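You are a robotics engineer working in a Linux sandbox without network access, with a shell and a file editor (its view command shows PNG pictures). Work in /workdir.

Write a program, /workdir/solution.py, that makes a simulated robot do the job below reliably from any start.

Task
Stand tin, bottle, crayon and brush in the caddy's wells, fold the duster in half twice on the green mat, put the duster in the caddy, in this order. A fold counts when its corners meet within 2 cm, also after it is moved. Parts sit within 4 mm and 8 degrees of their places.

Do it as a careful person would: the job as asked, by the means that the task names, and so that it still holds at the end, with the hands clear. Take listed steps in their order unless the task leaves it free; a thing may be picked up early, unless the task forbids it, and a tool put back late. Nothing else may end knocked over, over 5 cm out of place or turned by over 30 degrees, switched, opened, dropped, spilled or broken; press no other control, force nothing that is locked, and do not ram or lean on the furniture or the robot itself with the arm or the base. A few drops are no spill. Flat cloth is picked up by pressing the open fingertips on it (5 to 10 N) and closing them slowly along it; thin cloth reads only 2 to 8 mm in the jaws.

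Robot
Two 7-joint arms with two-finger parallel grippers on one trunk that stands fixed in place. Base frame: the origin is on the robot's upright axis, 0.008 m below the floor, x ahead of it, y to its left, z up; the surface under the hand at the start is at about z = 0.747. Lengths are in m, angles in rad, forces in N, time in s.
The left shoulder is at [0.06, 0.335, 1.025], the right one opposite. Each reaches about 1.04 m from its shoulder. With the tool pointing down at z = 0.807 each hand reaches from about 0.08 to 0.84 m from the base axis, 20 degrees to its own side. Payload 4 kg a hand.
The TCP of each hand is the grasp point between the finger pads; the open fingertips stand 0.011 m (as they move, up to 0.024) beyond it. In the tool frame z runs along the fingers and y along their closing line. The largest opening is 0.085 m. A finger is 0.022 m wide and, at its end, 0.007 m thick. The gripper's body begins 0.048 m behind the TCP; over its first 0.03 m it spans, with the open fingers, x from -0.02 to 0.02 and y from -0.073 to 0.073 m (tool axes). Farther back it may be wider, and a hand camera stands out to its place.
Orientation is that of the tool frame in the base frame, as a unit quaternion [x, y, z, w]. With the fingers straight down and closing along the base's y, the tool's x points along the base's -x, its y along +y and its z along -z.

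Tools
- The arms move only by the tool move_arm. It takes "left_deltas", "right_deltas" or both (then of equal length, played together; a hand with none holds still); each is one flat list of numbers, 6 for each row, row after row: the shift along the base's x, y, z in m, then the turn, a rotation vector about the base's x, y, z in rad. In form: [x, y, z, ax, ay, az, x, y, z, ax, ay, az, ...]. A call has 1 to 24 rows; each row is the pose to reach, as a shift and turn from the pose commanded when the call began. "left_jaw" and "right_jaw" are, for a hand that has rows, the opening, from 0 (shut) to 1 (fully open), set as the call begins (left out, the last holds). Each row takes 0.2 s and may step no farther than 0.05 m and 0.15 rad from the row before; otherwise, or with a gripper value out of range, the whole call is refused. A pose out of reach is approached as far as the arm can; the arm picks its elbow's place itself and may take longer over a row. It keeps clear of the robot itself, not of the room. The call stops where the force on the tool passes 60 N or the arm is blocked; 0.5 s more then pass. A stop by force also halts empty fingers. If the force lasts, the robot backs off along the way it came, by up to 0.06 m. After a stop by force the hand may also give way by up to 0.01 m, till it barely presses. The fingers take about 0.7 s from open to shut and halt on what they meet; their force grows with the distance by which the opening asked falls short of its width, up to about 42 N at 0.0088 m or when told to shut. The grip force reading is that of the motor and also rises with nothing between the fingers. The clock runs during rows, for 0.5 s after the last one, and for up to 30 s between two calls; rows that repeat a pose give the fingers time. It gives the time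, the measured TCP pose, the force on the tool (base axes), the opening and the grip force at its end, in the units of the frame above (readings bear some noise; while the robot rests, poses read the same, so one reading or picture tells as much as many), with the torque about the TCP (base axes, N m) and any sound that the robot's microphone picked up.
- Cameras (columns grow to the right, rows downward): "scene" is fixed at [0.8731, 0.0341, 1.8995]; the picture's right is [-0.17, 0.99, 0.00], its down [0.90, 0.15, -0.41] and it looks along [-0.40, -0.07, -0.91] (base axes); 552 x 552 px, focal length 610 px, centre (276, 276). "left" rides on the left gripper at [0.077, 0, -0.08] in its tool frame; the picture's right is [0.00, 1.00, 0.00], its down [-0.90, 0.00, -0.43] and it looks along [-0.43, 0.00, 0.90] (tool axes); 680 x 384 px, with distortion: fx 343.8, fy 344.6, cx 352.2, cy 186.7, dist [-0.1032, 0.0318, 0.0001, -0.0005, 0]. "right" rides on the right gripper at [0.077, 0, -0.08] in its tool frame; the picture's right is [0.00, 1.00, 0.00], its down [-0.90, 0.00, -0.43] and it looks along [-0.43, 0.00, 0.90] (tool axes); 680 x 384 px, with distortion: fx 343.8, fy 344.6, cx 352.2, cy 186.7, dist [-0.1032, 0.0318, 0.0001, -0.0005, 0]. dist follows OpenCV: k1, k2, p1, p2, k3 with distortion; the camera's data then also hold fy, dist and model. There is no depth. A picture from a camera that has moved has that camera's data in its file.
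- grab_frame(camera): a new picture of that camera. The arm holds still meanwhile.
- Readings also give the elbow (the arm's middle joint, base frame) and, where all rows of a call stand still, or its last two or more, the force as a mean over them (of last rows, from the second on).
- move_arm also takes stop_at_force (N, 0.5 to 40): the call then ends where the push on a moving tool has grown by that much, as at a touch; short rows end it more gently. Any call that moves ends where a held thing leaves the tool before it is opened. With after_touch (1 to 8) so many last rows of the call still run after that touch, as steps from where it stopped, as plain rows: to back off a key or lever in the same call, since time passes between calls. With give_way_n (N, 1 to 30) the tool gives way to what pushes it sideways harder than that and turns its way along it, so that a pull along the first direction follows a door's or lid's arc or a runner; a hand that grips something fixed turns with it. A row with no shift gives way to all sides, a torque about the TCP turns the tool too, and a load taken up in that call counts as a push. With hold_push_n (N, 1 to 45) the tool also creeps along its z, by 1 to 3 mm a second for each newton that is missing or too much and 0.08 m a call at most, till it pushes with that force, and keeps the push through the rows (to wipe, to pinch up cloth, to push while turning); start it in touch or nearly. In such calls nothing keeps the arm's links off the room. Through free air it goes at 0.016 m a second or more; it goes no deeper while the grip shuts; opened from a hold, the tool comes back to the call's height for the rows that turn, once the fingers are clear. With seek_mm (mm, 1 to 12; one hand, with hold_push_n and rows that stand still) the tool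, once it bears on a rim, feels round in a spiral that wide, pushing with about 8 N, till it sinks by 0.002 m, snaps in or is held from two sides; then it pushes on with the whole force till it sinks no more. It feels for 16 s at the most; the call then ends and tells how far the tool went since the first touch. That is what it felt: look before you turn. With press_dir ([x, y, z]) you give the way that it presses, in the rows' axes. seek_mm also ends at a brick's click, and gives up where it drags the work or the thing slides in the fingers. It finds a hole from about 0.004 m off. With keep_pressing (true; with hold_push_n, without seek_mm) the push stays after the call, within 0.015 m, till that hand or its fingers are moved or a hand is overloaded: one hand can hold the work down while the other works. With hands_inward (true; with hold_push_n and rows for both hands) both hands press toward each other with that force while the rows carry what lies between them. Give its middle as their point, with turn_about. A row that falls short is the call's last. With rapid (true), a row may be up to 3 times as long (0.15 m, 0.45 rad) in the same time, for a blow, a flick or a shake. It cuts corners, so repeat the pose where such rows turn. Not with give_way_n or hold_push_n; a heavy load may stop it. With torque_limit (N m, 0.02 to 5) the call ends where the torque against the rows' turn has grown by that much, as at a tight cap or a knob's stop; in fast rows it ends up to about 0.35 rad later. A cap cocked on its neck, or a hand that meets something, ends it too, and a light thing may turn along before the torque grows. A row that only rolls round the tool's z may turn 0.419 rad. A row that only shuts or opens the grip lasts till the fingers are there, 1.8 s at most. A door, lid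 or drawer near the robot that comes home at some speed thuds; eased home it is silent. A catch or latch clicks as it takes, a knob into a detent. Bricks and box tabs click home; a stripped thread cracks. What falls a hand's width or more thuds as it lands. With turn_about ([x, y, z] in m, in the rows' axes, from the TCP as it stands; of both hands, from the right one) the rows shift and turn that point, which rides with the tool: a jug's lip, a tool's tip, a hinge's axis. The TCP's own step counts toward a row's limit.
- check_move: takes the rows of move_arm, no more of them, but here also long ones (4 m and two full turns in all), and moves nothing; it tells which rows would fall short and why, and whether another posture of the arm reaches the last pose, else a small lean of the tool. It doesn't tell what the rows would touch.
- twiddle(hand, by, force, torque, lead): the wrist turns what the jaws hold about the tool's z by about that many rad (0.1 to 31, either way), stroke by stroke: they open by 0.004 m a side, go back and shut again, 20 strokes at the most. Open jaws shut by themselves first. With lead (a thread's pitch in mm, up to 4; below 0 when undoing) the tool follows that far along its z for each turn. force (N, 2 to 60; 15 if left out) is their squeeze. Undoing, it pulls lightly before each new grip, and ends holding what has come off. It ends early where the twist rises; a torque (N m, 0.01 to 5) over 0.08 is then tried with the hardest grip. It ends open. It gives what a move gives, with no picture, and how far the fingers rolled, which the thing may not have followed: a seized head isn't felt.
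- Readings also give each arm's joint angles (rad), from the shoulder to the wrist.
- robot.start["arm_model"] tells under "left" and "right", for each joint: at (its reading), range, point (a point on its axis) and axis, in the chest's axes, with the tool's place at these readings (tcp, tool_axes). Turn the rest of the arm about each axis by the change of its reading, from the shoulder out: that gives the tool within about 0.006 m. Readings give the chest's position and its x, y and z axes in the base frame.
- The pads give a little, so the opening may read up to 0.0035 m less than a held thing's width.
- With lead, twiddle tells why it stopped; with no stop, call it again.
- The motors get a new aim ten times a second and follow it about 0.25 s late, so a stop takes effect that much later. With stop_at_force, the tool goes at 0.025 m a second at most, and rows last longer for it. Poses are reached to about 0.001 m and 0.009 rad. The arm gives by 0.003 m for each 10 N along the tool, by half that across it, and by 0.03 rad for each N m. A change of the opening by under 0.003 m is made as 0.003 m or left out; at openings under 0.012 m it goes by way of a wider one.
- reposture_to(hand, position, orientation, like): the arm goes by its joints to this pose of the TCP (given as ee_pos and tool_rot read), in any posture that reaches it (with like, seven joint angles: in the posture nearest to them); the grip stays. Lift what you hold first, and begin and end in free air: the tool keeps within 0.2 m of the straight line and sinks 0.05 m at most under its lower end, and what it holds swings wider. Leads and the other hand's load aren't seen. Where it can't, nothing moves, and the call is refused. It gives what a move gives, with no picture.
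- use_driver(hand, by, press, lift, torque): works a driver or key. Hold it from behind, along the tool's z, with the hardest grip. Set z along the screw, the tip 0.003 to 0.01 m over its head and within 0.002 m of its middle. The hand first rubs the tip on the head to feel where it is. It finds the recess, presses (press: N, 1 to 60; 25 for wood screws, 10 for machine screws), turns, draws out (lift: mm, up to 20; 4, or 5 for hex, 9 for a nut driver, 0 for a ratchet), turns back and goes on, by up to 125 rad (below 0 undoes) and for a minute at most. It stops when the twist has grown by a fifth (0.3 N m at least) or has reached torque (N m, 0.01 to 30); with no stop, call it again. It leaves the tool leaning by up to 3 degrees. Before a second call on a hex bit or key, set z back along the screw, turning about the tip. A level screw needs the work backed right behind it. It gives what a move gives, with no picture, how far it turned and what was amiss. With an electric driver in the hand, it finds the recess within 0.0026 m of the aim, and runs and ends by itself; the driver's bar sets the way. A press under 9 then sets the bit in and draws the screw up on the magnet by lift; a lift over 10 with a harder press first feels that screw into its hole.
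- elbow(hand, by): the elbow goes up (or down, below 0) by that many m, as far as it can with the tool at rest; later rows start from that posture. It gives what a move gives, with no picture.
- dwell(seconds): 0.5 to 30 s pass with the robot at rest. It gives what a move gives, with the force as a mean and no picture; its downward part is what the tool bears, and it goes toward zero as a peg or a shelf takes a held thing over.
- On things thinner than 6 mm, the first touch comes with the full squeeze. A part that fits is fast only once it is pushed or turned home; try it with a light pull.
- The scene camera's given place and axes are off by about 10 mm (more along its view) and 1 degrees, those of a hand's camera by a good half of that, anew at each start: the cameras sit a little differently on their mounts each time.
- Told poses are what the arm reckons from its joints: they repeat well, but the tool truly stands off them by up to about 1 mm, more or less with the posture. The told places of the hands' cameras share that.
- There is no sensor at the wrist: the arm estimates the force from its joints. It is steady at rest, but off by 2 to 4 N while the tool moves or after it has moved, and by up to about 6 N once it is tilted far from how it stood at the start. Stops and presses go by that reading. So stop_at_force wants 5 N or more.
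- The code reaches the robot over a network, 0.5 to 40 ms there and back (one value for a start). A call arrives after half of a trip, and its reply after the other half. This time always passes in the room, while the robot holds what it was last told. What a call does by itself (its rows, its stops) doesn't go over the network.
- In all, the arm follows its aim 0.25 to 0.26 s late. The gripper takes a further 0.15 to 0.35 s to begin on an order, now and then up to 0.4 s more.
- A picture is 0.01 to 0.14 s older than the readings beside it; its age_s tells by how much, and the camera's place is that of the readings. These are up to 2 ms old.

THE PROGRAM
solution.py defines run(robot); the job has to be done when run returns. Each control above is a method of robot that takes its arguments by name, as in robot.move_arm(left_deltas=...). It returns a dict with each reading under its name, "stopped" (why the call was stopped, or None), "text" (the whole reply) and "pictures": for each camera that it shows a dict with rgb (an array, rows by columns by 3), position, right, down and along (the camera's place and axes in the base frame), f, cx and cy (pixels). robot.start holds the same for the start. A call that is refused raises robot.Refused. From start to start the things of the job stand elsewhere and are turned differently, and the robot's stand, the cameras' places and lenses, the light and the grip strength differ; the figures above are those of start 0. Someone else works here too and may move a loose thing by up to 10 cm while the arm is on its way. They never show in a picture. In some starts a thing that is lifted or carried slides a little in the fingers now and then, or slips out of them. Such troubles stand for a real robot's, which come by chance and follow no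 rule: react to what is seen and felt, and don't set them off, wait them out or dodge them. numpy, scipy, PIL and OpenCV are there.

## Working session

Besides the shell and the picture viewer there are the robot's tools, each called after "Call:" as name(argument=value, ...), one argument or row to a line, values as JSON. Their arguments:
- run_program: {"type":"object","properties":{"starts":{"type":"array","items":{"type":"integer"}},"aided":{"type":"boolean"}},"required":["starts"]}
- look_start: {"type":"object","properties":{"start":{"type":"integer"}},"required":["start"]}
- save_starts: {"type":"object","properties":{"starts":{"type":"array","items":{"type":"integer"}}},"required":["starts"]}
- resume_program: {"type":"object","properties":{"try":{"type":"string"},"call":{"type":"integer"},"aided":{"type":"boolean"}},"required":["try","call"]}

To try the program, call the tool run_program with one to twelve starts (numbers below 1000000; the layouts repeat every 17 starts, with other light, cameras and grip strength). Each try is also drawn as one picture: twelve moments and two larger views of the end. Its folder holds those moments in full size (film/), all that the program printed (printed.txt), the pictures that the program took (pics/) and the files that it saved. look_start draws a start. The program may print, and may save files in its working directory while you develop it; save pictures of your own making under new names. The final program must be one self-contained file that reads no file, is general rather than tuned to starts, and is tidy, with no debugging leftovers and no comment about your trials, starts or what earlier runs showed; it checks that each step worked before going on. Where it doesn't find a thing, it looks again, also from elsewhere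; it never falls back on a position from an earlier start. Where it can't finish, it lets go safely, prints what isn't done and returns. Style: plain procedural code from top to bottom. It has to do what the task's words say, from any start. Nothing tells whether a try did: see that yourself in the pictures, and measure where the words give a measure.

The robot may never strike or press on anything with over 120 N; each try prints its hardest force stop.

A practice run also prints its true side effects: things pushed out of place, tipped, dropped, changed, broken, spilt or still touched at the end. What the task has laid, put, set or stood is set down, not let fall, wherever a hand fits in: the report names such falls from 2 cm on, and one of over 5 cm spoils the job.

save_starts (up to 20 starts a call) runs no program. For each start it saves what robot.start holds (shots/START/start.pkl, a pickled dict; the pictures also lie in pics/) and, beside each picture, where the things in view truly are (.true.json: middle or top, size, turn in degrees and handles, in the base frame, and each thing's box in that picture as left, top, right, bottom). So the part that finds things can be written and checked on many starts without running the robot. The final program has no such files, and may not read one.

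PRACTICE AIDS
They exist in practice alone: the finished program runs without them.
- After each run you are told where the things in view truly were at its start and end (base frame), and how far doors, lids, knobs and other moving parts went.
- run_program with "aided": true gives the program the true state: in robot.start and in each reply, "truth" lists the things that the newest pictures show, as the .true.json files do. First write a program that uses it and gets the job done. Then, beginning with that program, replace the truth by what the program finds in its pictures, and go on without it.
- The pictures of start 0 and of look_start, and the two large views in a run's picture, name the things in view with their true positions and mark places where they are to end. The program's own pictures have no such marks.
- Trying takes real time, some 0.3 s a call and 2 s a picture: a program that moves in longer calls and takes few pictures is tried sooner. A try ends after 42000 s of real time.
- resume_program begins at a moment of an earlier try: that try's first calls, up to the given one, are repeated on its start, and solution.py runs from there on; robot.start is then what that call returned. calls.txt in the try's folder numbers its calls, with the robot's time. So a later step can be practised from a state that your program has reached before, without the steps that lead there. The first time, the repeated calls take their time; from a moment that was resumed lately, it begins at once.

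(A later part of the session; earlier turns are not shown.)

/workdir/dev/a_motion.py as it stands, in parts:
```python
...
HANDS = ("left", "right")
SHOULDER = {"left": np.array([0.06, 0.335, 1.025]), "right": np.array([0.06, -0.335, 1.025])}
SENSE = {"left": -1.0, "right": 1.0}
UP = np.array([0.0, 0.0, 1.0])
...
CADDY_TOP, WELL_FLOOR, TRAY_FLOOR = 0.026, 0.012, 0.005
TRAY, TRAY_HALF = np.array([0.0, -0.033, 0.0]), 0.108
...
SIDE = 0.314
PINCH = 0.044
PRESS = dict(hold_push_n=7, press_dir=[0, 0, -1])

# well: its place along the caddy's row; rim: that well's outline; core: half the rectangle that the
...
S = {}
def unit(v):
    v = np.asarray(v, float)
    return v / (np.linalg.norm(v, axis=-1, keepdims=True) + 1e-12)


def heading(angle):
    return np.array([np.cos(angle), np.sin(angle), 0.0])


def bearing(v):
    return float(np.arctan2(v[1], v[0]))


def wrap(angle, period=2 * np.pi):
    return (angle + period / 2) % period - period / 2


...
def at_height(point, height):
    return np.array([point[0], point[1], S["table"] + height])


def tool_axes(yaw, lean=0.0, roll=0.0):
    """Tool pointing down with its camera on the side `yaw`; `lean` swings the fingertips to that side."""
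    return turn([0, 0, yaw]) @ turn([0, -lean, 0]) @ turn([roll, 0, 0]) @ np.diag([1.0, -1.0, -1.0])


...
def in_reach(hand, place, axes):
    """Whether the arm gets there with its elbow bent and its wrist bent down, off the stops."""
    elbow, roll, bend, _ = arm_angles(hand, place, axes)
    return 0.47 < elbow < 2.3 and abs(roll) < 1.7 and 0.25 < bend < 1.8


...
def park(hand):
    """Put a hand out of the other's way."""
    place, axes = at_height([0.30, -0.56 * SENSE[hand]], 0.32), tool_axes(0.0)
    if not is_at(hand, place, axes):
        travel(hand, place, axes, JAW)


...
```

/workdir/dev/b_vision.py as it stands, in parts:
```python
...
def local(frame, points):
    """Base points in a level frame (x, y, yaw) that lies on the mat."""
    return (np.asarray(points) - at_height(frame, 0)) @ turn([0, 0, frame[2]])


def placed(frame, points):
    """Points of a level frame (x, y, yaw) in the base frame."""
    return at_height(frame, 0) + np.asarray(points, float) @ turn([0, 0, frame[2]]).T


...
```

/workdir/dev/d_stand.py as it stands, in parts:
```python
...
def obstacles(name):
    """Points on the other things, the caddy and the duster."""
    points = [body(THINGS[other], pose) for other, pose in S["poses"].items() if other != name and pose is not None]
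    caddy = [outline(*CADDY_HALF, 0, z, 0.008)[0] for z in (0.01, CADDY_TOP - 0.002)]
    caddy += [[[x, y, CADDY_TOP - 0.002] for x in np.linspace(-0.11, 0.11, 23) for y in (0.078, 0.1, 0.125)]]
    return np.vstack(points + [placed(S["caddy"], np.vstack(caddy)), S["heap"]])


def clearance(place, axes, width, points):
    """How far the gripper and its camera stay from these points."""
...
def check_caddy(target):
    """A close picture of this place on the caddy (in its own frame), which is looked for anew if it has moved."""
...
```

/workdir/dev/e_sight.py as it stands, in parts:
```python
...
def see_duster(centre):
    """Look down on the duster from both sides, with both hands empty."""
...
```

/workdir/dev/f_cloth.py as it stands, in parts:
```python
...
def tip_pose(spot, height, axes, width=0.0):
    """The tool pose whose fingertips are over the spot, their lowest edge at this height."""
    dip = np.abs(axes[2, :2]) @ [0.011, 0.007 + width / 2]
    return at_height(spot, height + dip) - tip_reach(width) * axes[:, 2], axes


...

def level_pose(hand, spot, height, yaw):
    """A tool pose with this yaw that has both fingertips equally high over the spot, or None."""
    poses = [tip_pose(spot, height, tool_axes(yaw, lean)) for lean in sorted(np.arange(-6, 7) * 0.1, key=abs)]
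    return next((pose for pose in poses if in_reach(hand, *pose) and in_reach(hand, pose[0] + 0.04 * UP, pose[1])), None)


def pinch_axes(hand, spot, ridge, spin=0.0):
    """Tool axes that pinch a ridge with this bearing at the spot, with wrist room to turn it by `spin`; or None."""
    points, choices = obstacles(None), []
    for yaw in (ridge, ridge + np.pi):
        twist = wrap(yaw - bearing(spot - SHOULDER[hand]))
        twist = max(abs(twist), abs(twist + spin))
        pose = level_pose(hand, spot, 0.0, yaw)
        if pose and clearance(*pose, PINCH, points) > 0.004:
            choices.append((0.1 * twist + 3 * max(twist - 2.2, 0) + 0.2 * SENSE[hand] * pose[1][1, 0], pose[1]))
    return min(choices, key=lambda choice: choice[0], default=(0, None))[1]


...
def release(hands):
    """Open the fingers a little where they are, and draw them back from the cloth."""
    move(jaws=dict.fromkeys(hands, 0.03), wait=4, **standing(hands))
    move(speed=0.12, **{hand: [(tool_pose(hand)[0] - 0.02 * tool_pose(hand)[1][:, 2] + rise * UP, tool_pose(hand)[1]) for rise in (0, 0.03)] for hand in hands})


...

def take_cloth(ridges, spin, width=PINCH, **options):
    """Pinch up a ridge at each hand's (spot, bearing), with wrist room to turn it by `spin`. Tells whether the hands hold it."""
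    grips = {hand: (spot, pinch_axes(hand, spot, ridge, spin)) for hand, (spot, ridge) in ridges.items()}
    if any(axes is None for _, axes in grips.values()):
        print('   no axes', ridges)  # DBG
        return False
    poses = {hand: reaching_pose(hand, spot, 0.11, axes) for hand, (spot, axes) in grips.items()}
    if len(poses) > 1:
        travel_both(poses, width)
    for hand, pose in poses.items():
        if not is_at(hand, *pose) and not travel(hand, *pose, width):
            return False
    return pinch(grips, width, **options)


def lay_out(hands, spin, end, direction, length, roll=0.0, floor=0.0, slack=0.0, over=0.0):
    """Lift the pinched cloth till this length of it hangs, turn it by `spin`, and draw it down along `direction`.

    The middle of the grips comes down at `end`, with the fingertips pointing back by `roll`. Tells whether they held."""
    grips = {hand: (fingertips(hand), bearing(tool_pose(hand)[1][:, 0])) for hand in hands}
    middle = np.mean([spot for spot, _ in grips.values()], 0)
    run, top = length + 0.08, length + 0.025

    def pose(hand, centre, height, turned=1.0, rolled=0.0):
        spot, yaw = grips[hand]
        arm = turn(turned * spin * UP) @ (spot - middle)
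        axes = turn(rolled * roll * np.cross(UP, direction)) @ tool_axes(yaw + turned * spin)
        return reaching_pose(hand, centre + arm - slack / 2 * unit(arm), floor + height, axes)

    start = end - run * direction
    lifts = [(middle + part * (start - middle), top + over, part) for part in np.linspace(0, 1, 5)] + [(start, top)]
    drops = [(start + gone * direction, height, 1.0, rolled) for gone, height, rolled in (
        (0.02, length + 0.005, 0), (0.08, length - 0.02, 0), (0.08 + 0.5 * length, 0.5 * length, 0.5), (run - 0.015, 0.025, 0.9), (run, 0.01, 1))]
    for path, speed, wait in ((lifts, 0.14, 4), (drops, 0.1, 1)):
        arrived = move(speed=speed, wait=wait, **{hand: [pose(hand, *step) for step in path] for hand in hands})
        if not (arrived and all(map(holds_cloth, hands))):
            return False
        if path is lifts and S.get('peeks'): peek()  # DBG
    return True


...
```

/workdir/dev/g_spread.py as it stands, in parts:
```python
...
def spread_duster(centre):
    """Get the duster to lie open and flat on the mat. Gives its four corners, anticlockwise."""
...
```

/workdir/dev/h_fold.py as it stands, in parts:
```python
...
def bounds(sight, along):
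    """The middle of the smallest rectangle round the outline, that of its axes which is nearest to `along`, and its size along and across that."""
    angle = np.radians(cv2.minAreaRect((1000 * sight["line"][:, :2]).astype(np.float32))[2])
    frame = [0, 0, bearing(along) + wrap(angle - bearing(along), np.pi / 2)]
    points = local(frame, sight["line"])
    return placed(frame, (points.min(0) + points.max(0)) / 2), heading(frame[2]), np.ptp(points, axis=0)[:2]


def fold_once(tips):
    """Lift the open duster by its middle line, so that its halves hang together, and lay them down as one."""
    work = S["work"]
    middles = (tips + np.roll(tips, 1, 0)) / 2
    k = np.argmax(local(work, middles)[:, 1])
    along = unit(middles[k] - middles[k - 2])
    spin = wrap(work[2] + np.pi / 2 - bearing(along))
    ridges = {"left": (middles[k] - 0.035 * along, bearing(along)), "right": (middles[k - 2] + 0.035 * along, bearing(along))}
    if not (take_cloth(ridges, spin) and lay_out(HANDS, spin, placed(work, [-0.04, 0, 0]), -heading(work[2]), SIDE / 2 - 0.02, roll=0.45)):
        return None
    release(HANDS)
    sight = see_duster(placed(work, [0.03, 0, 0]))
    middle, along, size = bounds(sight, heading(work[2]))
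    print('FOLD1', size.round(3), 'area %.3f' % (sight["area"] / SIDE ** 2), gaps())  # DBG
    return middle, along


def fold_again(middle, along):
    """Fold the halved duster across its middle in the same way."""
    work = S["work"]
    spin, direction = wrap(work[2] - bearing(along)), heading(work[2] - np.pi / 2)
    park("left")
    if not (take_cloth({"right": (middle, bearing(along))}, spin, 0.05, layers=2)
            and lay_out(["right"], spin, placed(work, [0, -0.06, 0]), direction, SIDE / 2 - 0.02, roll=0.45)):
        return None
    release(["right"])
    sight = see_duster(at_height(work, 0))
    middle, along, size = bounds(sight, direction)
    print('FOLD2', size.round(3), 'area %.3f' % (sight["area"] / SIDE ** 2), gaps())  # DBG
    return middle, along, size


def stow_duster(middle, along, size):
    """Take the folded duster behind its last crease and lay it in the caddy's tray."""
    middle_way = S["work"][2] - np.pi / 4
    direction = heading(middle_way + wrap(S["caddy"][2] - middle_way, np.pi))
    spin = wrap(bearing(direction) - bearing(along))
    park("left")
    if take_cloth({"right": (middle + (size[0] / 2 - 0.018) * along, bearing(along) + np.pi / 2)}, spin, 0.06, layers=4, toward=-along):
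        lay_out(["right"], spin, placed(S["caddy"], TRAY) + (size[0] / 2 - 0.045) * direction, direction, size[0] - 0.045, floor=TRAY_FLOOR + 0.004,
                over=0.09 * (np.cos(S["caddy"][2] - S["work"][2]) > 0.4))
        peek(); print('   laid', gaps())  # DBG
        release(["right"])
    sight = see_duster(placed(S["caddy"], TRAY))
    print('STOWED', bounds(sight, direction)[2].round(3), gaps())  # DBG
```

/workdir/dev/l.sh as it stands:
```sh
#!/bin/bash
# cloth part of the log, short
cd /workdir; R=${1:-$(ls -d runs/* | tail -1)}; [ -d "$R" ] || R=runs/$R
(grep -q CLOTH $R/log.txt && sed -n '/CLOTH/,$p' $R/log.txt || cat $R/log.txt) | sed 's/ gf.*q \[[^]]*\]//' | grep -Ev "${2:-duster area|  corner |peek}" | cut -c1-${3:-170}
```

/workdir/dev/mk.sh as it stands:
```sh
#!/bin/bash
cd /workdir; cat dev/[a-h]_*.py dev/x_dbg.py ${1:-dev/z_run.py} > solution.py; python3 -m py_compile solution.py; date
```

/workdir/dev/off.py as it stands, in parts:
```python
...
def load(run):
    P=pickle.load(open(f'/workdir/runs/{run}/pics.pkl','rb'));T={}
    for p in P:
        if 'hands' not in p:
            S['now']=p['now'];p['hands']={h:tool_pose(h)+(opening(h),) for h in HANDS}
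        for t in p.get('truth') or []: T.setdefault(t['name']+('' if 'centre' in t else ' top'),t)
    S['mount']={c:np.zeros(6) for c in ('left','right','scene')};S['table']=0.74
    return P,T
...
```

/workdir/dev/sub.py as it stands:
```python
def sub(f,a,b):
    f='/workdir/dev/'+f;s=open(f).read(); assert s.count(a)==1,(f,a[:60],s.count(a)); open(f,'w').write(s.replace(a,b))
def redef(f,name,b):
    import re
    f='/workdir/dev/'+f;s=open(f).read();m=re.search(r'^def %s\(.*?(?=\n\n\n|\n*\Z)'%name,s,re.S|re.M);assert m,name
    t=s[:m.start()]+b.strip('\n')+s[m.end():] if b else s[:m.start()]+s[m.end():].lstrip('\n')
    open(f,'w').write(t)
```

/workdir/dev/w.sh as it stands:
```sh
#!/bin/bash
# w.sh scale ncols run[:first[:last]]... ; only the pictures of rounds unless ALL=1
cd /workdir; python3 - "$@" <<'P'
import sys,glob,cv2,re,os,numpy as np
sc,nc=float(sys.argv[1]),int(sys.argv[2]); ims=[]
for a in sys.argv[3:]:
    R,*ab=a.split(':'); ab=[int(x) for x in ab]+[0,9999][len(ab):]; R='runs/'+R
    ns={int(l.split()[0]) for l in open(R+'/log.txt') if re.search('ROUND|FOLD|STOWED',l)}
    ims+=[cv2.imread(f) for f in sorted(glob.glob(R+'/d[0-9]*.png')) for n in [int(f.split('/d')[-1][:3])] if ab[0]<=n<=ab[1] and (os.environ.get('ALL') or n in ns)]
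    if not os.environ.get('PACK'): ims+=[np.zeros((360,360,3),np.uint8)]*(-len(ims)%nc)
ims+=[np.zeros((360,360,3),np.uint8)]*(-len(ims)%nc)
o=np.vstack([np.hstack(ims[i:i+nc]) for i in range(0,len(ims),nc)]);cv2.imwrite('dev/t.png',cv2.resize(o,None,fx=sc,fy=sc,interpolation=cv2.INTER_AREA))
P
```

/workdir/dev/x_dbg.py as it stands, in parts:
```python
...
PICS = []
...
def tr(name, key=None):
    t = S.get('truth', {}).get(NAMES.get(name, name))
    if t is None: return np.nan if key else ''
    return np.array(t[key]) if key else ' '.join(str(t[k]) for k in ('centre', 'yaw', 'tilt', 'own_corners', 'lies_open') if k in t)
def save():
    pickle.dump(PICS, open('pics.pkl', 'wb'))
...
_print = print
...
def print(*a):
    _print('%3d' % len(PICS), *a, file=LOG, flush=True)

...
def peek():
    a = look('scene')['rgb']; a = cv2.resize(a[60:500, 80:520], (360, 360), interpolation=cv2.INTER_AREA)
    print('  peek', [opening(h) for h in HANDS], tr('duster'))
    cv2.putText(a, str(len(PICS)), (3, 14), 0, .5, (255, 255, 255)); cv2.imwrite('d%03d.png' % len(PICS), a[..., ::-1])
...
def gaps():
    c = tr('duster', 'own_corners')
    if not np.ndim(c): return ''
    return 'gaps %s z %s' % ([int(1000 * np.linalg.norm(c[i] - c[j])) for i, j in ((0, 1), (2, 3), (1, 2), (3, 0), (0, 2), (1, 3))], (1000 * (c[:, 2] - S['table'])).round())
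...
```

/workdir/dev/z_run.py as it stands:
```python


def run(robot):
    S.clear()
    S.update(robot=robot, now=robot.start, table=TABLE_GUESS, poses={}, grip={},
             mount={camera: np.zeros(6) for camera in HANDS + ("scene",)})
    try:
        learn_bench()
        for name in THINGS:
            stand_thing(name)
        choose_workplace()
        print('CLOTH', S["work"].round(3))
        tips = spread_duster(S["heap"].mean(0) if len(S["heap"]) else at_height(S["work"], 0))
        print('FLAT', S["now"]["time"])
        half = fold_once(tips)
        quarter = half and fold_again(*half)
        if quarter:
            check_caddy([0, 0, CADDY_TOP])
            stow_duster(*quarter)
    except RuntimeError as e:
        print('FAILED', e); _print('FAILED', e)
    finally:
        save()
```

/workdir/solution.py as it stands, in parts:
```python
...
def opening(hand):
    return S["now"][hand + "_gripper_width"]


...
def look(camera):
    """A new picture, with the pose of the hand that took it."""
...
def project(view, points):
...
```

View /workdir/dev/t.png

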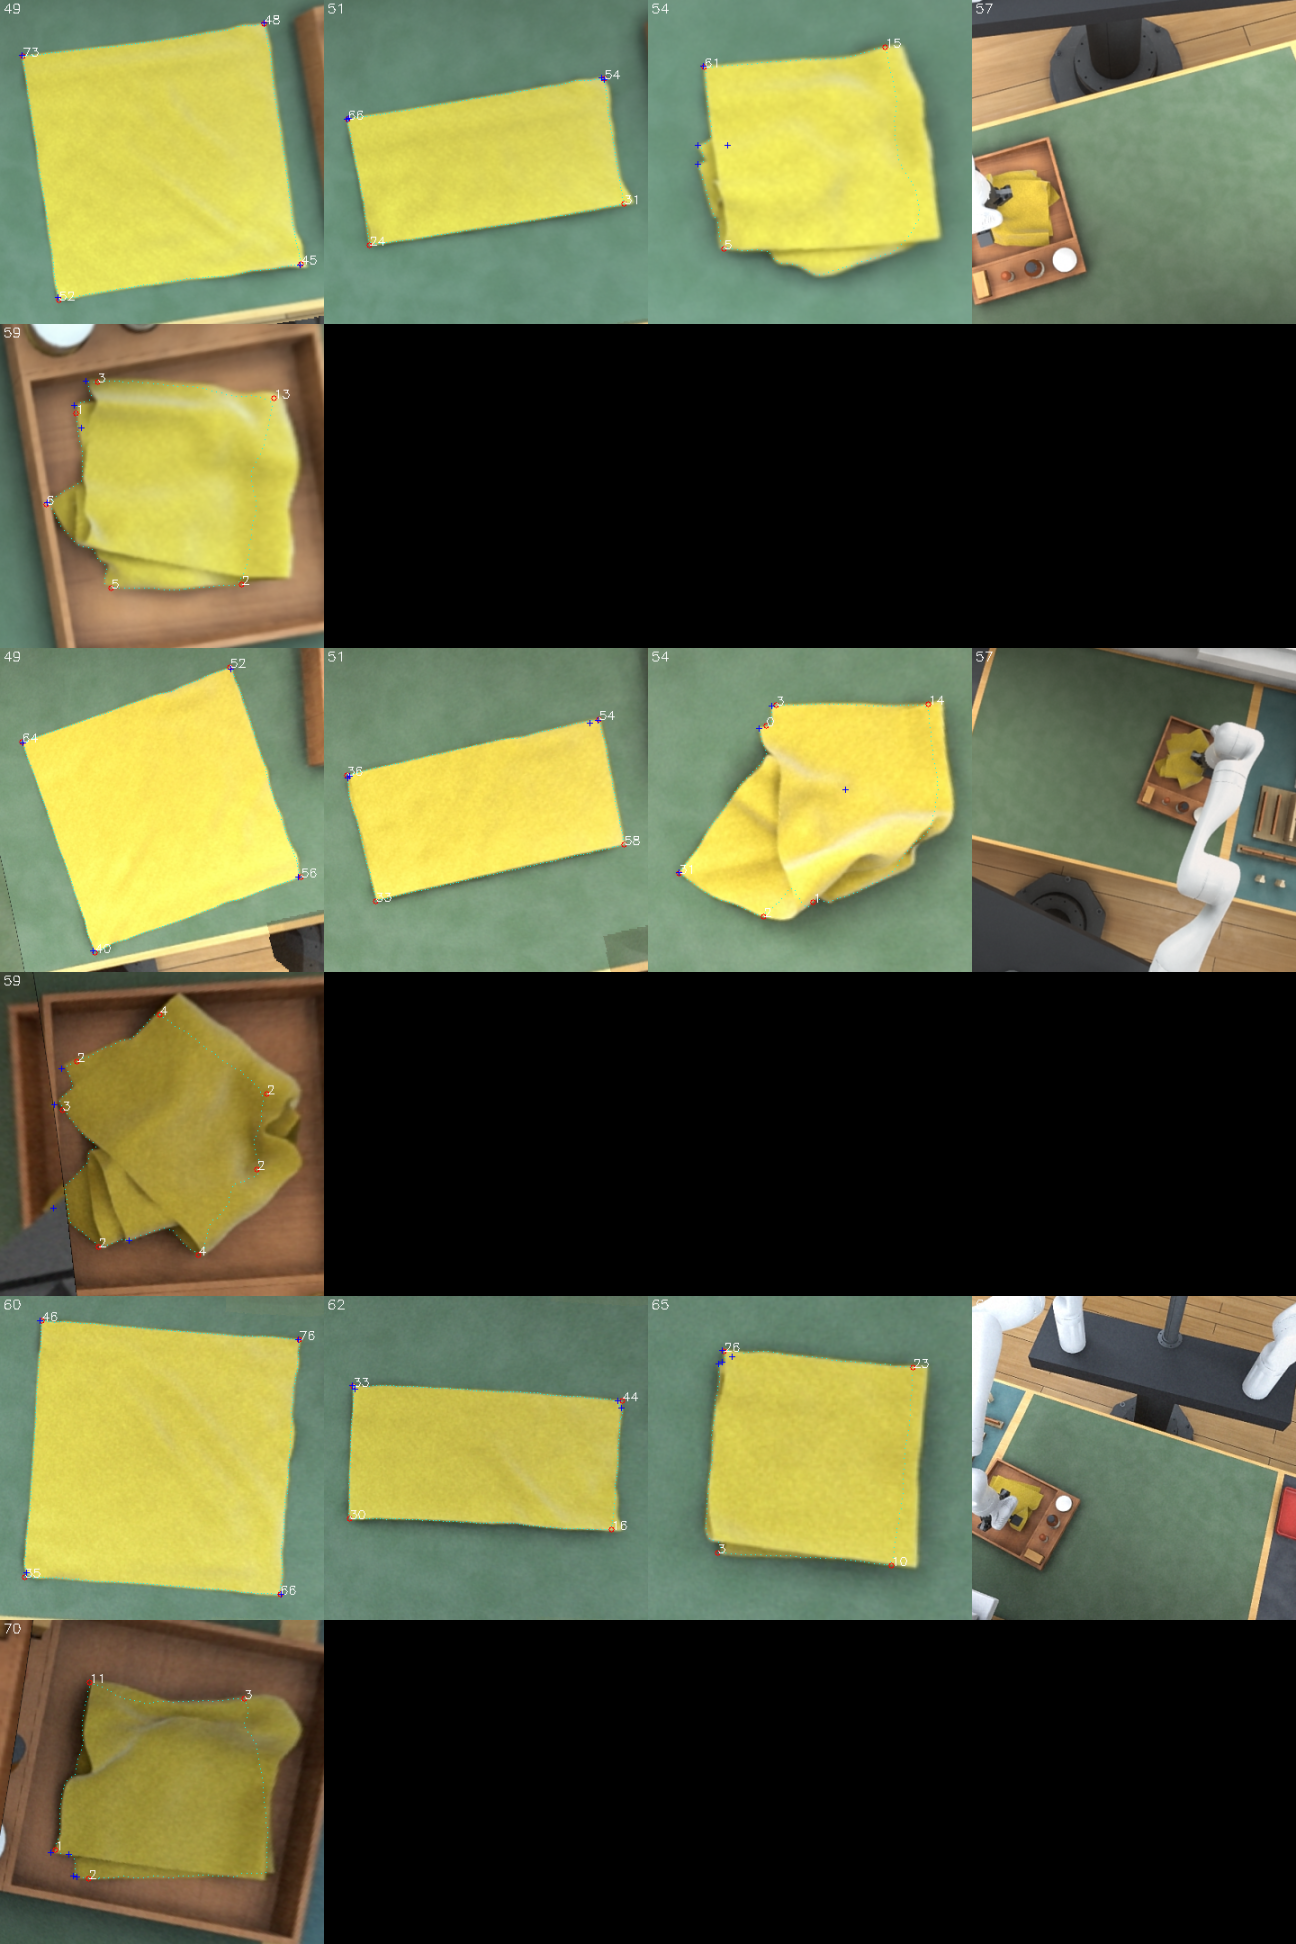

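```bash
cd /workdir && mkdir -p dev/rp && head -3 runs/031_start2/calls.txt && cat > dev/rp.py <<'E'
import sys,pickle
for a in sys.argv[1:]:
    R,n=a.split(':'); n=int(n)
    P=pickle.load(open('/workdir/runs/%s/pics.pkl'%R,'rb'))[n-1]
    l=[l for l in open('/workdir/runs/%s/calls.txt'%R) if 'grab_frame' in l]
    N=len(pickle.load(open('/workdir/runs/%s/pics.pkl'%R,'rb')))
    pickle.dump(dict(S=P['S'],t=P['t'],p=P['hands']['left'][0]),open('/workdir/dev/rp/%s_%d.pkl'%(R,n),'wb'))
    print(R,n,P['t'],l[n-1+len(l)-N].strip()[:50])
E
python3 dev/rp.py 031_start2:49 031_start4:49 031_start14:60 031_start12:45 031_start13:57
python3 - <<'E'
import json,glob,numpy as np
for s in range(17):
    f=glob.glob('/workdir/shots/%d/**/*scene*.true.json'%s,recursive=True)
    if not f: print(s,'none'); continue
    d=json.load(open(f[0])); d=d if isinstance(d,list) else d.get('things',d)
    print(s,[(t['name'][:5],np.round(t.get('centre',t.get('top')),2)[:2].tolist(),t.get('yaw')) for t in d if t['name'] in('caddy','duster') or 'mat' in t['name']])
E
```

```text
1 5.7 s move_arm
2 7.0 s move_arm
3 7.1 s grab_frame
031_start2 49 363.3 194 363.4 s grab_frame
031_start4 49 331.6 188 331.6 s grab_frame
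031_start14 60 432.2 258 432.3 s grab_frame
031_start12 45 314.1 169 314.2 s grab_frame
031_start13 57 490.0 250 490.1 s grab_frame
0 [('caddy', [0.52, -0.3], -90.0), ('duste', [0.51, 0.21], None), ('green', [0.65, -0.02], 89.0), ('caddy', [0.49, -0.3], 90.0)]
1 [('caddy', [0.53, -0.26], -82.0), ('duste', [0.5, 0.25], None), ('green', [0.62, 0.04], 96.0), ('caddy', [0.5, -0.26], 98.0)]
2 [('caddy', [0.62, -0.27], -80.0), ('duste', [0.52, 0.25], None), ('green', [0.71, 0.01], 99.0), ('caddy', [0.59, -0.28], 100.0)]
3 [('caddy', [0.57, -0.26], -89.0), ('duste', [0.54, 0.18], None), ('green', [0.62, -0.06], 88.0), ('caddy', [0.54, -0.26], 91.0)]
4 [('caddy', [0.74, -0.21], 94.0), ('duste', [0.47, 0.3], None), ('green', [0.69, 0.05], 102.0), ('caddy', [0.78, -0.21], -86.0)]
5 [('caddy', [0.69, -0.34], -108.0), ('duste', [0.57, 0.15], None), ('green', [0.73, -0.12], 88.0), ('caddy', [0.66, -0.33], 72.0)]
6 [('caddy', [0.56, -0.39], -94.0), ('duste', [0.6, 0.1], None), ('green', [0.72, -0.09], 87.0), ('caddy', [0.53, -0.39], 86.0)]
7 [('caddy', [0.57, -0.45], -110.0), ('duste', [0.6, 0.07], None), ('green', [0.65, -0.17], 77.0), ('caddy', [0.54, -0.44], 70.0)]
8 [('caddy', [0.54, -0.24], -89.0), ('duste', [0.57, 0.24], None), ('green', [0.68, 0.09], 93.0), ('caddy', [0.5, -0.24], 91.0)]
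9 [('caddy', [0.65, -0.25], -83.0), ('duste', [0.49, 0.22], None), ('green', [0.69, 0.02], 104.0), ('caddy', [0.62, -0.25], 97.0)]
10 [('caddy', [0.58, -0.16], -83.0), ('duste', [0.5, 0.29], None), ('green', [0.66, 0.05], 92.0), ('caddy', [0.55, -0.17], 97.0)]
11 [('caddy', [0.74, -0.24], -71.0), ('duste', [0.47, 0.25], None), ('green', [0.7, 0.05], 99.0), ('caddy', [0.71, -0.25], 109.0)]
12 [('caddy', [0.5, -0.1], -176.0), ('duste', [0.47, 0.4], None), ('green', [0.61, 0.16], 98.0), ('caddy', [0.49, -0.07], 4.0)]
13 [('caddy', [0.51, -0.4], 75.0), ('duste', [0.55, 0.14], None), ('green', [0.67, -0.1], 90.0), ('caddy', [0.54, -0.41], -105.0)]
14 [('caddy', [0.69, -0.29], -11.0), ('duste', [0.57, 0.19], None), ('green', [0.66, 0.01], 87.0), ('caddy', [0.69, -0.32], 169.0)]
15 [('caddy', [0.53, -0.42], -89.0), ('duste', [0.6, 0.17], None), ('green', [0.69, -0.13], 83.0), ('caddy', [0.5, -0.42], 91.0)]
16 [('caddy', [0.45, -0.2], -89.0), ('duste', [0.46, 0.34], None), ('green', [0.58, 0.13], 94.0), ('caddy', [0.42, -0.2], 91.0)]
```

```bash
cd /workdir && python3 - <<'E'
import sys; sys.path.insert(0,'dev')
from sub import *
redef('f_cloth.py','level_pose','''
def level_pose(hand, spot, height, yaw, lean=0.0):
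    """A tool pose with this yaw and about this lean that has both fingertips equally high over the spot, or None."""
    poses = [tip_pose(spot, height, tool_axes(yaw, lean + more)) for more in sorted(np.arange(-6, 7) * 0.1, key=abs)]
    return next((pose for pose in poses if in_reach(hand, *pose) and in_reach(hand, pose[0] + 0.04 * UP, pose[1])), None)
''')
redef('f_cloth.py','pinch_axes','''
def pinch_axes(hand, spot, ridge, spin=0.0, lean=0.0):
    """Tool axes that pinch a ridge with this bearing at the spot, with wrist room to turn it by `spin`; or None.

    With a lean, the camera is on the side of that bearing."""
    points, choices = obstacles(None), []
    for yaw in [ridge] if lean else [ridge, ridge + np.pi]:
        twist = wrap(yaw - bearing(spot - SHOULDER[hand]))
        twist = max(abs(twist), abs(twist + spin))
        pose = level_pose(hand, spot, 0.0, yaw, lean)
        if pose and clearance(*pose, PINCH, points) > 0.004:
            choices.append((0.1 * twist + 3 * max(twist - 2.2, 0) + 0.2 * SENSE[hand] * pose[1][1, 0], pose[1]))
    return min(choices, key=lambda choice: choice[0], default=(0, None))[1]
''')
sub('f_cloth.py','def take_cloth(ridges, spin, width=PINCH, **options):','def take_cloth(ridges, spin, width=PINCH, lean=0.0, **options):')
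sub('f_cloth.py','pinch_axes(hand, spot, ridge, spin)) for hand','pinch_axes(hand, spot, ridge, spin, lean)) for hand')
sub('f_cloth.py','slack=0.0, over=0.0):','slack=0.0, over=0.0, lean=0.0):')
sub('f_cloth.py','tool_axes(yaw + turned * spin)','tool_axes(yaw + turned * spin, lean)')
redef('h_fold.py','fold_once','''
def fold_once(tips):
    """Lift the open duster by its middle line, so that its halves hang together, and lay them down as one.

    It is laid askew, so that both hands get at the other middle line too."""
    centre = at_height(S["work"], 0)
    middles = (tips + np.roll(tips, 1, 0)) / 2
    k = np.argmax(local(S["work"], middles)[:, 1])
    along, direction = unit(middles[k] - middles[k - 2]), -heading(bearing(centre + [0.2, 0, 0]) + 0.9)
    spin = wrap(bearing(direction) - np.pi / 2 - bearing(along))
    ridges = {"left": (middles[k] - 0.035 * along, bearing(along)), "right": (middles[k - 2] + 0.035 * along, bearing(along))}
    if not (take_cloth(ridges, spin) and lay_out(HANDS, spin, centre + 0.06 * direction, direction, SIDE / 2 - 0.02, roll=0.45)):
        return None
    release(HANDS)
    sight = see_duster(centre)
    middle, along, size = bounds(sight, direction)
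    print('FOLD1', size.round(3), 'area %.3f' % (sight["area"] / SIDE ** 2), gaps())  # DBG
    return middle, along, size
''')
redef('h_fold.py','fold_again','''
def fold_again(middle, crease, size):
    """Fold the halved duster, whose crease lies on the side `crease`, across its middle in the same way."""
    centre = at_height(S["work"], 0)
    along, direction = -crease, -heading(bearing(centre + [0.2, 0, 0]))
    spin = wrap(bearing(direction) - np.pi / 2 - bearing(along))
    ridges = {hand: (middle + (size[0] / 2 - 0.024) * out, bearing(out)) for hand, out in zip(HANDS, (along, -along))}
    if not (take_cloth(ridges, spin, S.get('w2', 0.06), APART, layers=2)
            and lay_out(HANDS, spin, centre + 0.06 * direction, direction, SIDE / 2 - 0.025, roll=0.45, lean=APART)):
        return None
    release(HANDS)
    sight = see_duster(centre)
    middle, along, size = bounds(sight, direction)
    print('FOLD2', size.round(3), 'area %.3f' % (sight["area"] / SIDE ** 2), gaps())  # DBG
    out = unit(along + np.cross(UP, along))
    return sight["line"][np.argmax(sight["line"] @ out)], out
''')
redef('h_fold.py','stow_duster','''
def stow_duster(apex, out):
    """Take the folded duster by the corner where its creases meet, and lay it across the caddy's tray."""
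    direction = max((heading(S["caddy"][2] + np.pi / 2 + side * np.pi / 4) for side in (-1, 1)), key=lambda each: -each[1] - 0.3 * each[0])
    spin, length = wrap(bearing(direction) - bearing(out)), SIDE / np.sqrt(2) - 0.04
    park("left")
    if take_cloth({"right": (apex - 0.02 * out, bearing(out) + np.pi / 2)}, spin, 0.05, layers=4, toward=-out):
        lay_out(["right"], spin, placed(S["caddy"], TRAY) + 0.07 * direction, direction, length, floor=TRAY_FLOOR + 0.004,
                over=0.09 * (np.cos(S["caddy"][2] - S["work"][2]) > 0.4))
        peek(); print('   laid', gaps())  # DBG
        release(["right"])
    sight = see_duster(placed(S["caddy"], TRAY))
    print('STOWED', bounds(sight, direction)[2].round(3), gaps())  # DBG
''')
sub('a_motion.py','PINCH = 0.044\n','PINCH = 0.044\nAPART = -0.15\n')
redef('x_dbg.py','resume','''
def resume(robot):
    import glob
    d = min((pickle.load(open(f, 'rb')) for f in glob.glob('/workdir/dev/rp/*.pkl')), key=lambda d: abs(d['t'] - robot.start['time']) / 100 + np.linalg.norm(d['p'] - robot.start['left_ee_pos']))
    S.clear(); S.update(d['S']); S.update(robot=robot, now=robot.start); S.setdefault('grip', {})
''')
E
cat > dev/y2.py <<'E'


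def run(robot):
    resume(robot); S['peeks'] = True
    try:
        tips = spread_duster(at_height(S["work"], 0))
        half = fold_once(tips)
        quarter = half and fold_again(*half)
        if quarter:
            check_caddy([0, 0, CADDY_TOP])
            stow_duster(*quarter)
    except RuntimeError as e:
        print('FAILED', e); _print('FAILED', e)
    finally:
        save()
E
dev/mk.sh dev/y2.py
```

```text
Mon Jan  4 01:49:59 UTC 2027
```

Call:
resume_program(
  try="031_start2",
  call=194,
  aided=true,
)

```text
start 2: the program crashed; ended at 364 s after 3 calls; force stops 0; side effects: none; picture: runs/032_start2/film.png
truly, at the start (base frame, m): caddy middle [0.625, -0.274, 0.75], turned -80.0 degrees; wax tin middle [0.49, -0.112, 0.752], turned 163.0 degrees; oil bottle middle [0.617, -0.022, 0.777], turned 168.0 degrees; filler crayon middle [0.589, -0.128, 0.77], turned 173.0 degrees; buffing brush middle [0.561, 0.058, 0.754], turned 101.0 degrees; duster middle [0.52, 0.252, 0.756], its own corners [[0.632, 0.278, 0.738], [0.528, 0.262, 0.738], [0.391, 0.161, 0.738], [0.537, 0.309, 0.74]], 26% lying open; green mat top [0.706, 0.01, 0.737], turned 99.0 degrees; caddy top [0.592, -0.279, 0.742], turned 100.0 degrees; drawer pull middle [0.526, -0.569, 0.758], turned -81.0 degrees; short divider middle [0.719, -0.509, 0.753], turned -81.0 degrees
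truly, at the end (base frame, m): caddy middle [0.625, -0.274, 0.75], turned -80.0 degrees; wax tin middle [0.725, -0.176, 0.764], turned 146.0 degrees; oil bottle middle [0.735, -0.236, 0.789], turned -166.0 degrees; filler crayon middle [0.744, -0.289, 0.782], turned 51.0 degrees; buffing brush middle [0.753, -0.344, 0.766], turned 10.0 degrees; duster middle [0.569, 0.033, 0.739], its own corners [[0.703, 0.212, 0.738], [0.393, 0.166, 0.742], [0.434, -0.144, 0.746], [0.745, -0.099, 0.738]], 98% lying open; green mat top [0.706, 0.01, 0.737], turned 99.0 degrees; caddy top [0.593, -0.28, 0.742], turned 100.0 degrees
Traceback (most recent call last):
  File "solution.py", line 1720, in run
    tips = spread_duster(at_height(S["work"], 0))
  File "solution.py", line 1576, in spread_duster
    print('ROUND', round_, S["now"]["time"], 'area %.2f' % share, ''.join(str(int(bool(c))) for c in corners), 'h', mm(heights), 'depth', mm([e[1] for e in ends]), mm(sides), mm(spans))  # DBG
                                                                                                                    ^^
NameError: name 'mm' is not defined
```

Call:
resume_program(
  try="031_start4",
  call=188,
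  aided=true,
)

```text
start 4: the program crashed; ended at 333 s after 3 calls; force stops 0; side effects: none; picture: runs/033_start4/film.png
truly, at the start (base frame, m): caddy middle [0.743, -0.21, 0.756], turned 94.0 degrees; wax tin middle [0.628, -0.019, 0.758], turned -160.0 degrees; oil bottle middle [0.593, 0.092, 0.783], turned 9.0 degrees; filler crayon middle [0.527, -0.165, 0.776], turned 31.0 degrees; buffing brush middle [0.426, 0.028, 0.76], turned 114.0 degrees; duster middle [0.47, 0.297, 0.762], its own corners [[0.595, 0.311, 0.747], [0.495, 0.295, 0.744], [0.363, 0.205, 0.744], [0.486, 0.342, 0.744]], 25% lying open; green mat top [0.686, 0.054, 0.743], turned 102.0 degrees; caddy top [0.776, -0.208, 0.748], turned -86.0 degrees; scrap tray middle [0.374, 0.489, 0.754], turned -78.0 degrees
truly, at the end (base frame, m): caddy middle [0.743, -0.21, 0.756], turned 94.0 degrees; wax tin middle [0.635, -0.297, 0.77], turned 176.0 degrees; oil bottle middle [0.63, -0.235, 0.795], turned 26.0 degrees; filler crayon middle [0.627, -0.183, 0.788], turned 80.0 degrees; buffing brush middle [0.623, -0.128, 0.772], turned -176.0 degrees; duster middle [0.527, 0.103, 0.744], its own corners [[0.729, 0.005, 0.746], [0.432, -0.092, 0.744], [0.327, 0.201, 0.745], [0.623, 0.302, 0.744]], 100% lying open; green mat top [0.686, 0.054, 0.743], turned 102.0 degrees; caddy top [0.776, -0.208, 0.748], turned -86.0 degrees; scrap tray middle [0.374, 0.489, 0.754], turned -78.0 degrees
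Traceback (most recent call last):
  File "solution.py", line 1720, in run
    tips = spread_duster(at_height(S["work"], 0))
  File "solution.py", line 1576, in spread_duster
    print('ROUND', round_, S["now"]["time"], 'area %.2f' % share, ''.join(str(int(bool(c))) for c in corners), 'h', mm(heights), 'depth', mm([e[1] for e in ends]), mm(sides), mm(spans))  # DBG
                                                                                                                    ^^
NameError: name 'mm' is not defined
```

```bash
cd /workdir && for r in $(ls runs | tail -2); do echo $r; dev/l.sh $r; done; ALL=1 dev/w.sh 0.75 4 $(ls runs | tail -2)
```

```text
032_start2
033_start4
```

View /workdir/dev/t.png

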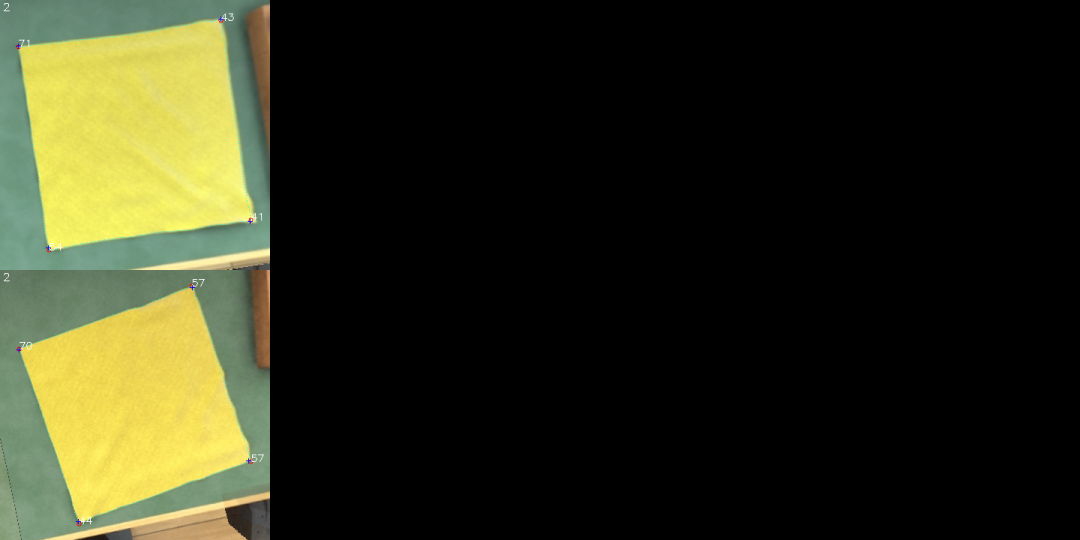

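```bash
cd /workdir && cat >> dev/x_dbg.py <<'E'
def snap(hand, p, half=0.06):
    v = look(hand); c = project(v, p); r = int(half * v['f'] / np.linalg.norm(p - v['position']))
    a = cv2.getRectSubPix(v['rgb'], (2 * r, 2 * r), (float(c[0]), float(c[1]))); a = cv2.resize(a, (360, 360), interpolation=cv2.INTER_CUBIC)
    cv2.putText(a, str(len(PICS)), (3, 14), 0, .5, (255, 255, 255)); cv2.imwrite('d%03d.png' % len(PICS), a[..., ::-1])
def gaps():
    c = tr('duster', 'own_corners')
    if not np.ndim(c): return ''
    return 'gaps %s z %s' % ([int(1000 * np.linalg.norm(c[i] - c[j])) for i, j in ((0, 1), (2, 3), (1, 2), (3, 0), (0, 2), (1, 3))], (1000 * (c[:, 2] - S['table'])).round())
def mm(a): return np.round(1000 * np.array(a)).astype(int)
def peek():
    v = look('scene'); p = tr('duster', 'centre'); c = project(v, p); r = int(0.22 * v['f'] / np.linalg.norm(p - v['position']))
    a = cv2.getRectSubPix(v['rgb'], (2 * r, 2 * r), (float(c[0]), float(c[1]))); a = cv2.resize(a, (360, 360), interpolation=cv2.INTER_CUBIC)
    print('  peek', [opening(h) for h in HANDS], gaps())
    cv2.putText(a, str(len(PICS)), (3, 14), 0, .5, (255, 255, 255)); cv2.imwrite('d%03d.png' % len(PICS), a[..., ::-1])
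E
cat > dev/chk.py <<'E'
import ast,builtins,sys
t=ast.parse(open('/workdir/solution.py').read())
names=set(dir(builtins))
for n in ast.walk(t):
    if isinstance(n,(ast.FunctionDef,ast.ClassDef)): names.add(n.name)
    if isinstance(n,(ast.Import,ast.ImportFrom)): names|={(a.asname or a.name).split('.')[0] for a in n.names}
for n in t.body:
    if isinstance(n,ast.Assign): names|={m.id for m in ast.walk(n) if isinstance(m,ast.Name) and isinstance(m.ctx,ast.Store)}
for f in t.body:
    if isinstance(f,ast.FunctionDef):
        loc={m.id for m in ast.walk(f) if isinstance(m,ast.Name) and isinstance(m.ctx,ast.Store)}|{m.arg for m in ast.walk(f) if isinstance(m,ast.arg)}|{m.name for m in ast.walk(f) if isinstance(m,ast.ExceptHandler)}
        bad={m.id for m in ast.walk(f) if isinstance(m,ast.Name)}-loc-names
        if bad: print('UNDEFINED',f.name,bad)
E
sed -i 's/; date/; python3 dev\/chk.py; date/' dev/mk.sh; dev/mk.sh dev/y2.py
```

```text
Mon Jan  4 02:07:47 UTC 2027
```

Call:
resume_program(
  try="031_start2",
  call=194,
  aided=true,
)

```text
start 2: the program ran to its end; ended at 468 s after 64 calls; force stops 0; side effects: none; picture: runs/034_start2/film.png
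truly, at the start (base frame, m): caddy middle [0.625, -0.274, 0.75], turned -80.0 degrees; wax tin middle [0.49, -0.112, 0.752], turned 163.0 degrees; oil bottle middle [0.617, -0.022, 0.777], turned 168.0 degrees; filler crayon middle [0.589, -0.128, 0.77], turned 173.0 degrees; buffing brush middle [0.561, 0.058, 0.754], turned 101.0 degrees; duster middle [0.52, 0.252, 0.756], its own corners [[0.632, 0.278, 0.738], [0.528, 0.262, 0.738], [0.391, 0.161, 0.738], [0.537, 0.309, 0.74]], 26% lying open; green mat top [0.706, 0.01, 0.737], turned 99.0 degrees; caddy top [0.592, -0.279, 0.742], turned 100.0 degrees; drawer pull middle [0.526, -0.569, 0.758], turned -81.0 degrees; short divider middle [0.719, -0.509, 0.753], turned -81.0 degrees
truly, at the end (base frame, m): caddy middle [0.625, -0.274, 0.75], turned -80.0 degrees; wax tin middle [0.725, -0.176, 0.764], turned 146.0 degrees; oil bottle middle [0.735, -0.236, 0.789], turned -166.0 degrees; filler crayon middle [0.744, -0.289, 0.782], turned 51.0 degrees; buffing brush middle [0.753, -0.344, 0.766], turned 10.0 degrees; duster middle [0.585, -0.304, 0.75], its own corners [[0.504, -0.304, 0.743], [0.484, -0.277, 0.748], [0.495, -0.249, 0.748], [0.494, -0.253, 0.747]], 26% lying open; green mat top [0.706, 0.01, 0.737], turned 99.0 degrees; caddy top [0.593, -0.28, 0.742], turned 100.0 degrees; short divider middle [0.719, -0.509, 0.753], turned -81.0 degrees; drawer pull middle [0.526, -0.569, 0.758], turned -81.0 degrees; long divider middle [0.604, -0.583, 0.753], turned -81.0 degrees; short divider middle [0.726, -0.551, 0.753], turned -81.0 degrees; drawer side middle [0.732, -0.593, 0.765], turned -81.0 degrees; drawer pull middle [0.535, -0.628, 0.758], turned -81.0 degrees; drawer side middle [0.739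, -0.638, 0.765], turned -81.0 degrees
```

Call:
resume_program(
  try="031_start4",
  call=188,
  aided=true,
)

```text
start 4: the program ran to its end; ended at 435 s after 64 calls; force stops 0; side effects: none; picture: runs/035_start4/film.png
truly, at the start (base frame, m): caddy middle [0.743, -0.21, 0.756], turned 94.0 degrees; wax tin middle [0.628, -0.019, 0.758], turned -160.0 degrees; oil bottle middle [0.593, 0.092, 0.783], turned 9.0 degrees; filler crayon middle [0.527, -0.165, 0.776], turned 31.0 degrees; buffing brush middle [0.426, 0.028, 0.76], turned 114.0 degrees; duster middle [0.47, 0.297, 0.762], its own corners [[0.595, 0.311, 0.747], [0.495, 0.295, 0.744], [0.363, 0.205, 0.744], [0.486, 0.342, 0.744]], 25% lying open; green mat top [0.686, 0.054, 0.743], turned 102.0 degrees; caddy top [0.776, -0.208, 0.748], turned -86.0 degrees; scrap tray middle [0.374, 0.489, 0.754], turned -78.0 degrees
truly, at the end (base frame, m): caddy middle [0.743, -0.21, 0.756], turned 94.0 degrees; wax tin middle [0.635, -0.297, 0.77], turned 176.0 degrees; oil bottle middle [0.63, -0.235, 0.795], turned 26.0 degrees; filler crayon middle [0.627, -0.183, 0.788], turned 80.0 degrees; buffing brush middle [0.623, -0.128, 0.772], turned -176.0 degrees; duster middle [0.77, -0.197, 0.755], its own corners [[0.864, -0.166, 0.752], [0.862, -0.143, 0.754], [0.798, -0.091, 0.774], [0.777, -0.096, 0.776]], 28% lying open; green mat top [0.686, 0.054, 0.743], turned 102.0 degrees; caddy top [0.776, -0.208, 0.748], turned -86.0 degrees; short divider middle [0.728, -0.463, 0.759], turned -78.0 degrees; short divider middle [0.737, -0.505, 0.759], turned -78.0 degrees; drawer side middle [0.745, -0.547, 0.771], turned -78.0 degrees; drawer side middle [0.755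, -0.591, 0.771], turned -78.0 degrees; long divider middle [0.617, -0.543, 0.759], turned -78.0 degrees
```

```bash
cd /workdir && for r in $(ls runs | tail -2); do echo $r; dev/l.sh $r "duster area|  corner "; done; ALL=1 dev/w.sh 0.75 4 $(ls runs | tail -2)
```

```text
034_start2
  2 ROUND 0 364.3 area 0.99 1111 h [1 4 5 0] depth [5 8 5 8] [313 316 314 312] [446 442]
  2    pinched {'left': ([0.551, 0.153], 0.0021), 'right': ([0.585, -0.088], 0.0021)}
  3   peek [0.0021, 0.0021] gaps [9, 10, 314, 313, 321, 306] z [22. 20. 30. 31.]
  5 FOLD1 [0.157 0.318] area 0.495 gaps [5, 1, 313, 317, 318, 312] z [2. 1. 1. 1.]
  5    pinched {'left': ([0.591, 0.101], 0.0039), 'right': ([0.53, 0.01], 0.0027)}
  6    at pinch gaps [3, 12, 271, 263, 275, 259] z [2. 1. 6. 2.]
  7   peek [0.0039, 0.0027] gaps [6, 34, 47, 23, 53, 18] z [33. 30.  4. 28.]
  9 FOLD2 [0.174 0.178] area 0.269 gaps [12, 11, 37, 38, 49, 26] z [1. 3. 5. 2.]
 10    pinched {'right': ([0.495, -0.012], 0.0033)}
 11    at pinch gaps [11, 12, 38, 38, 49, 26] z [1. 3. 5. 1.]
 12   peek [0.0852, 0.0033] gaps [17, 15, 26, 46, 36, 32] z [49. 46. 43. 49.]
 13   peek [0.0852, 0.0033] gaps [34, 4, 29, 51, 54, 25] z [ 6. 11. 11. 10.]
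 13    laid gaps [34, 4, 29, 51, 54, 25] z [ 6. 11. 11. 10.]
 15 STOWED [0.155 0.171] gaps [33, 4, 30, 52, 55, 26] z [ 6. 11. 11. 10.]
035_start4
  2 ROUND 0 332.5 area 1.01 1111 h [0 0 0 1] depth [7 7 9 6] [315 318 314 317] [442 451]
  2    pinched {'left': ([0.486, 0.218], 0.002), 'right': ([0.569, -0.011], 0.002)}
  3   peek [0.002, 0.002] gaps [12, 8, 311, 315, 322, 304] z [33. 28. 22. 20.]
  5 FOLD1 [0.161 0.324] area 0.509 gaps [10, 8, 310, 316, 320, 306] z [2. 1. 6. 6.]
  5    pinched {'left': ([0.567, 0.156], 0.0116), 'right': ([0.509, 0.058], 0.0032)}
  6    at pinch gaps [7, 7, 263, 264, 269, 258] z [2. 1. 6. 7.]
  7   peek [0.0116, 0.0032] gaps [50, 74, 32, 29, 67, 68] z [14.  1.  3. 31.]
  9 FOLD2 [0.182 0.168] area 0.270 gaps [34, 38, 25, 31, 19, 60] z [ 4. 14.  1.  1.]
 10    pinched {'right': ([0.473, 0.036], 0.0036)}
 11    at pinch gaps [32, 40, 26, 34, 17, 64] z [11. 12.  1.  1.]
 12   peek [0.0848, 0.0036] gaps [19, 24, 71, 97, 79, 91] z [69. 51. 30. 33.]
 13   peek [0.0848, 0.0036] gaps [22, 21, 84, 111, 99, 99] z [ 9. 11. 31. 33.]
 13    laid gaps [22, 21, 84, 111, 99, 99] z [ 9. 11. 31. 33.]
 15 STOWED [0.18 0.2 ] gaps [23, 21, 84, 114, 102, 99] z [ 9. 11. 31. 33.]
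```

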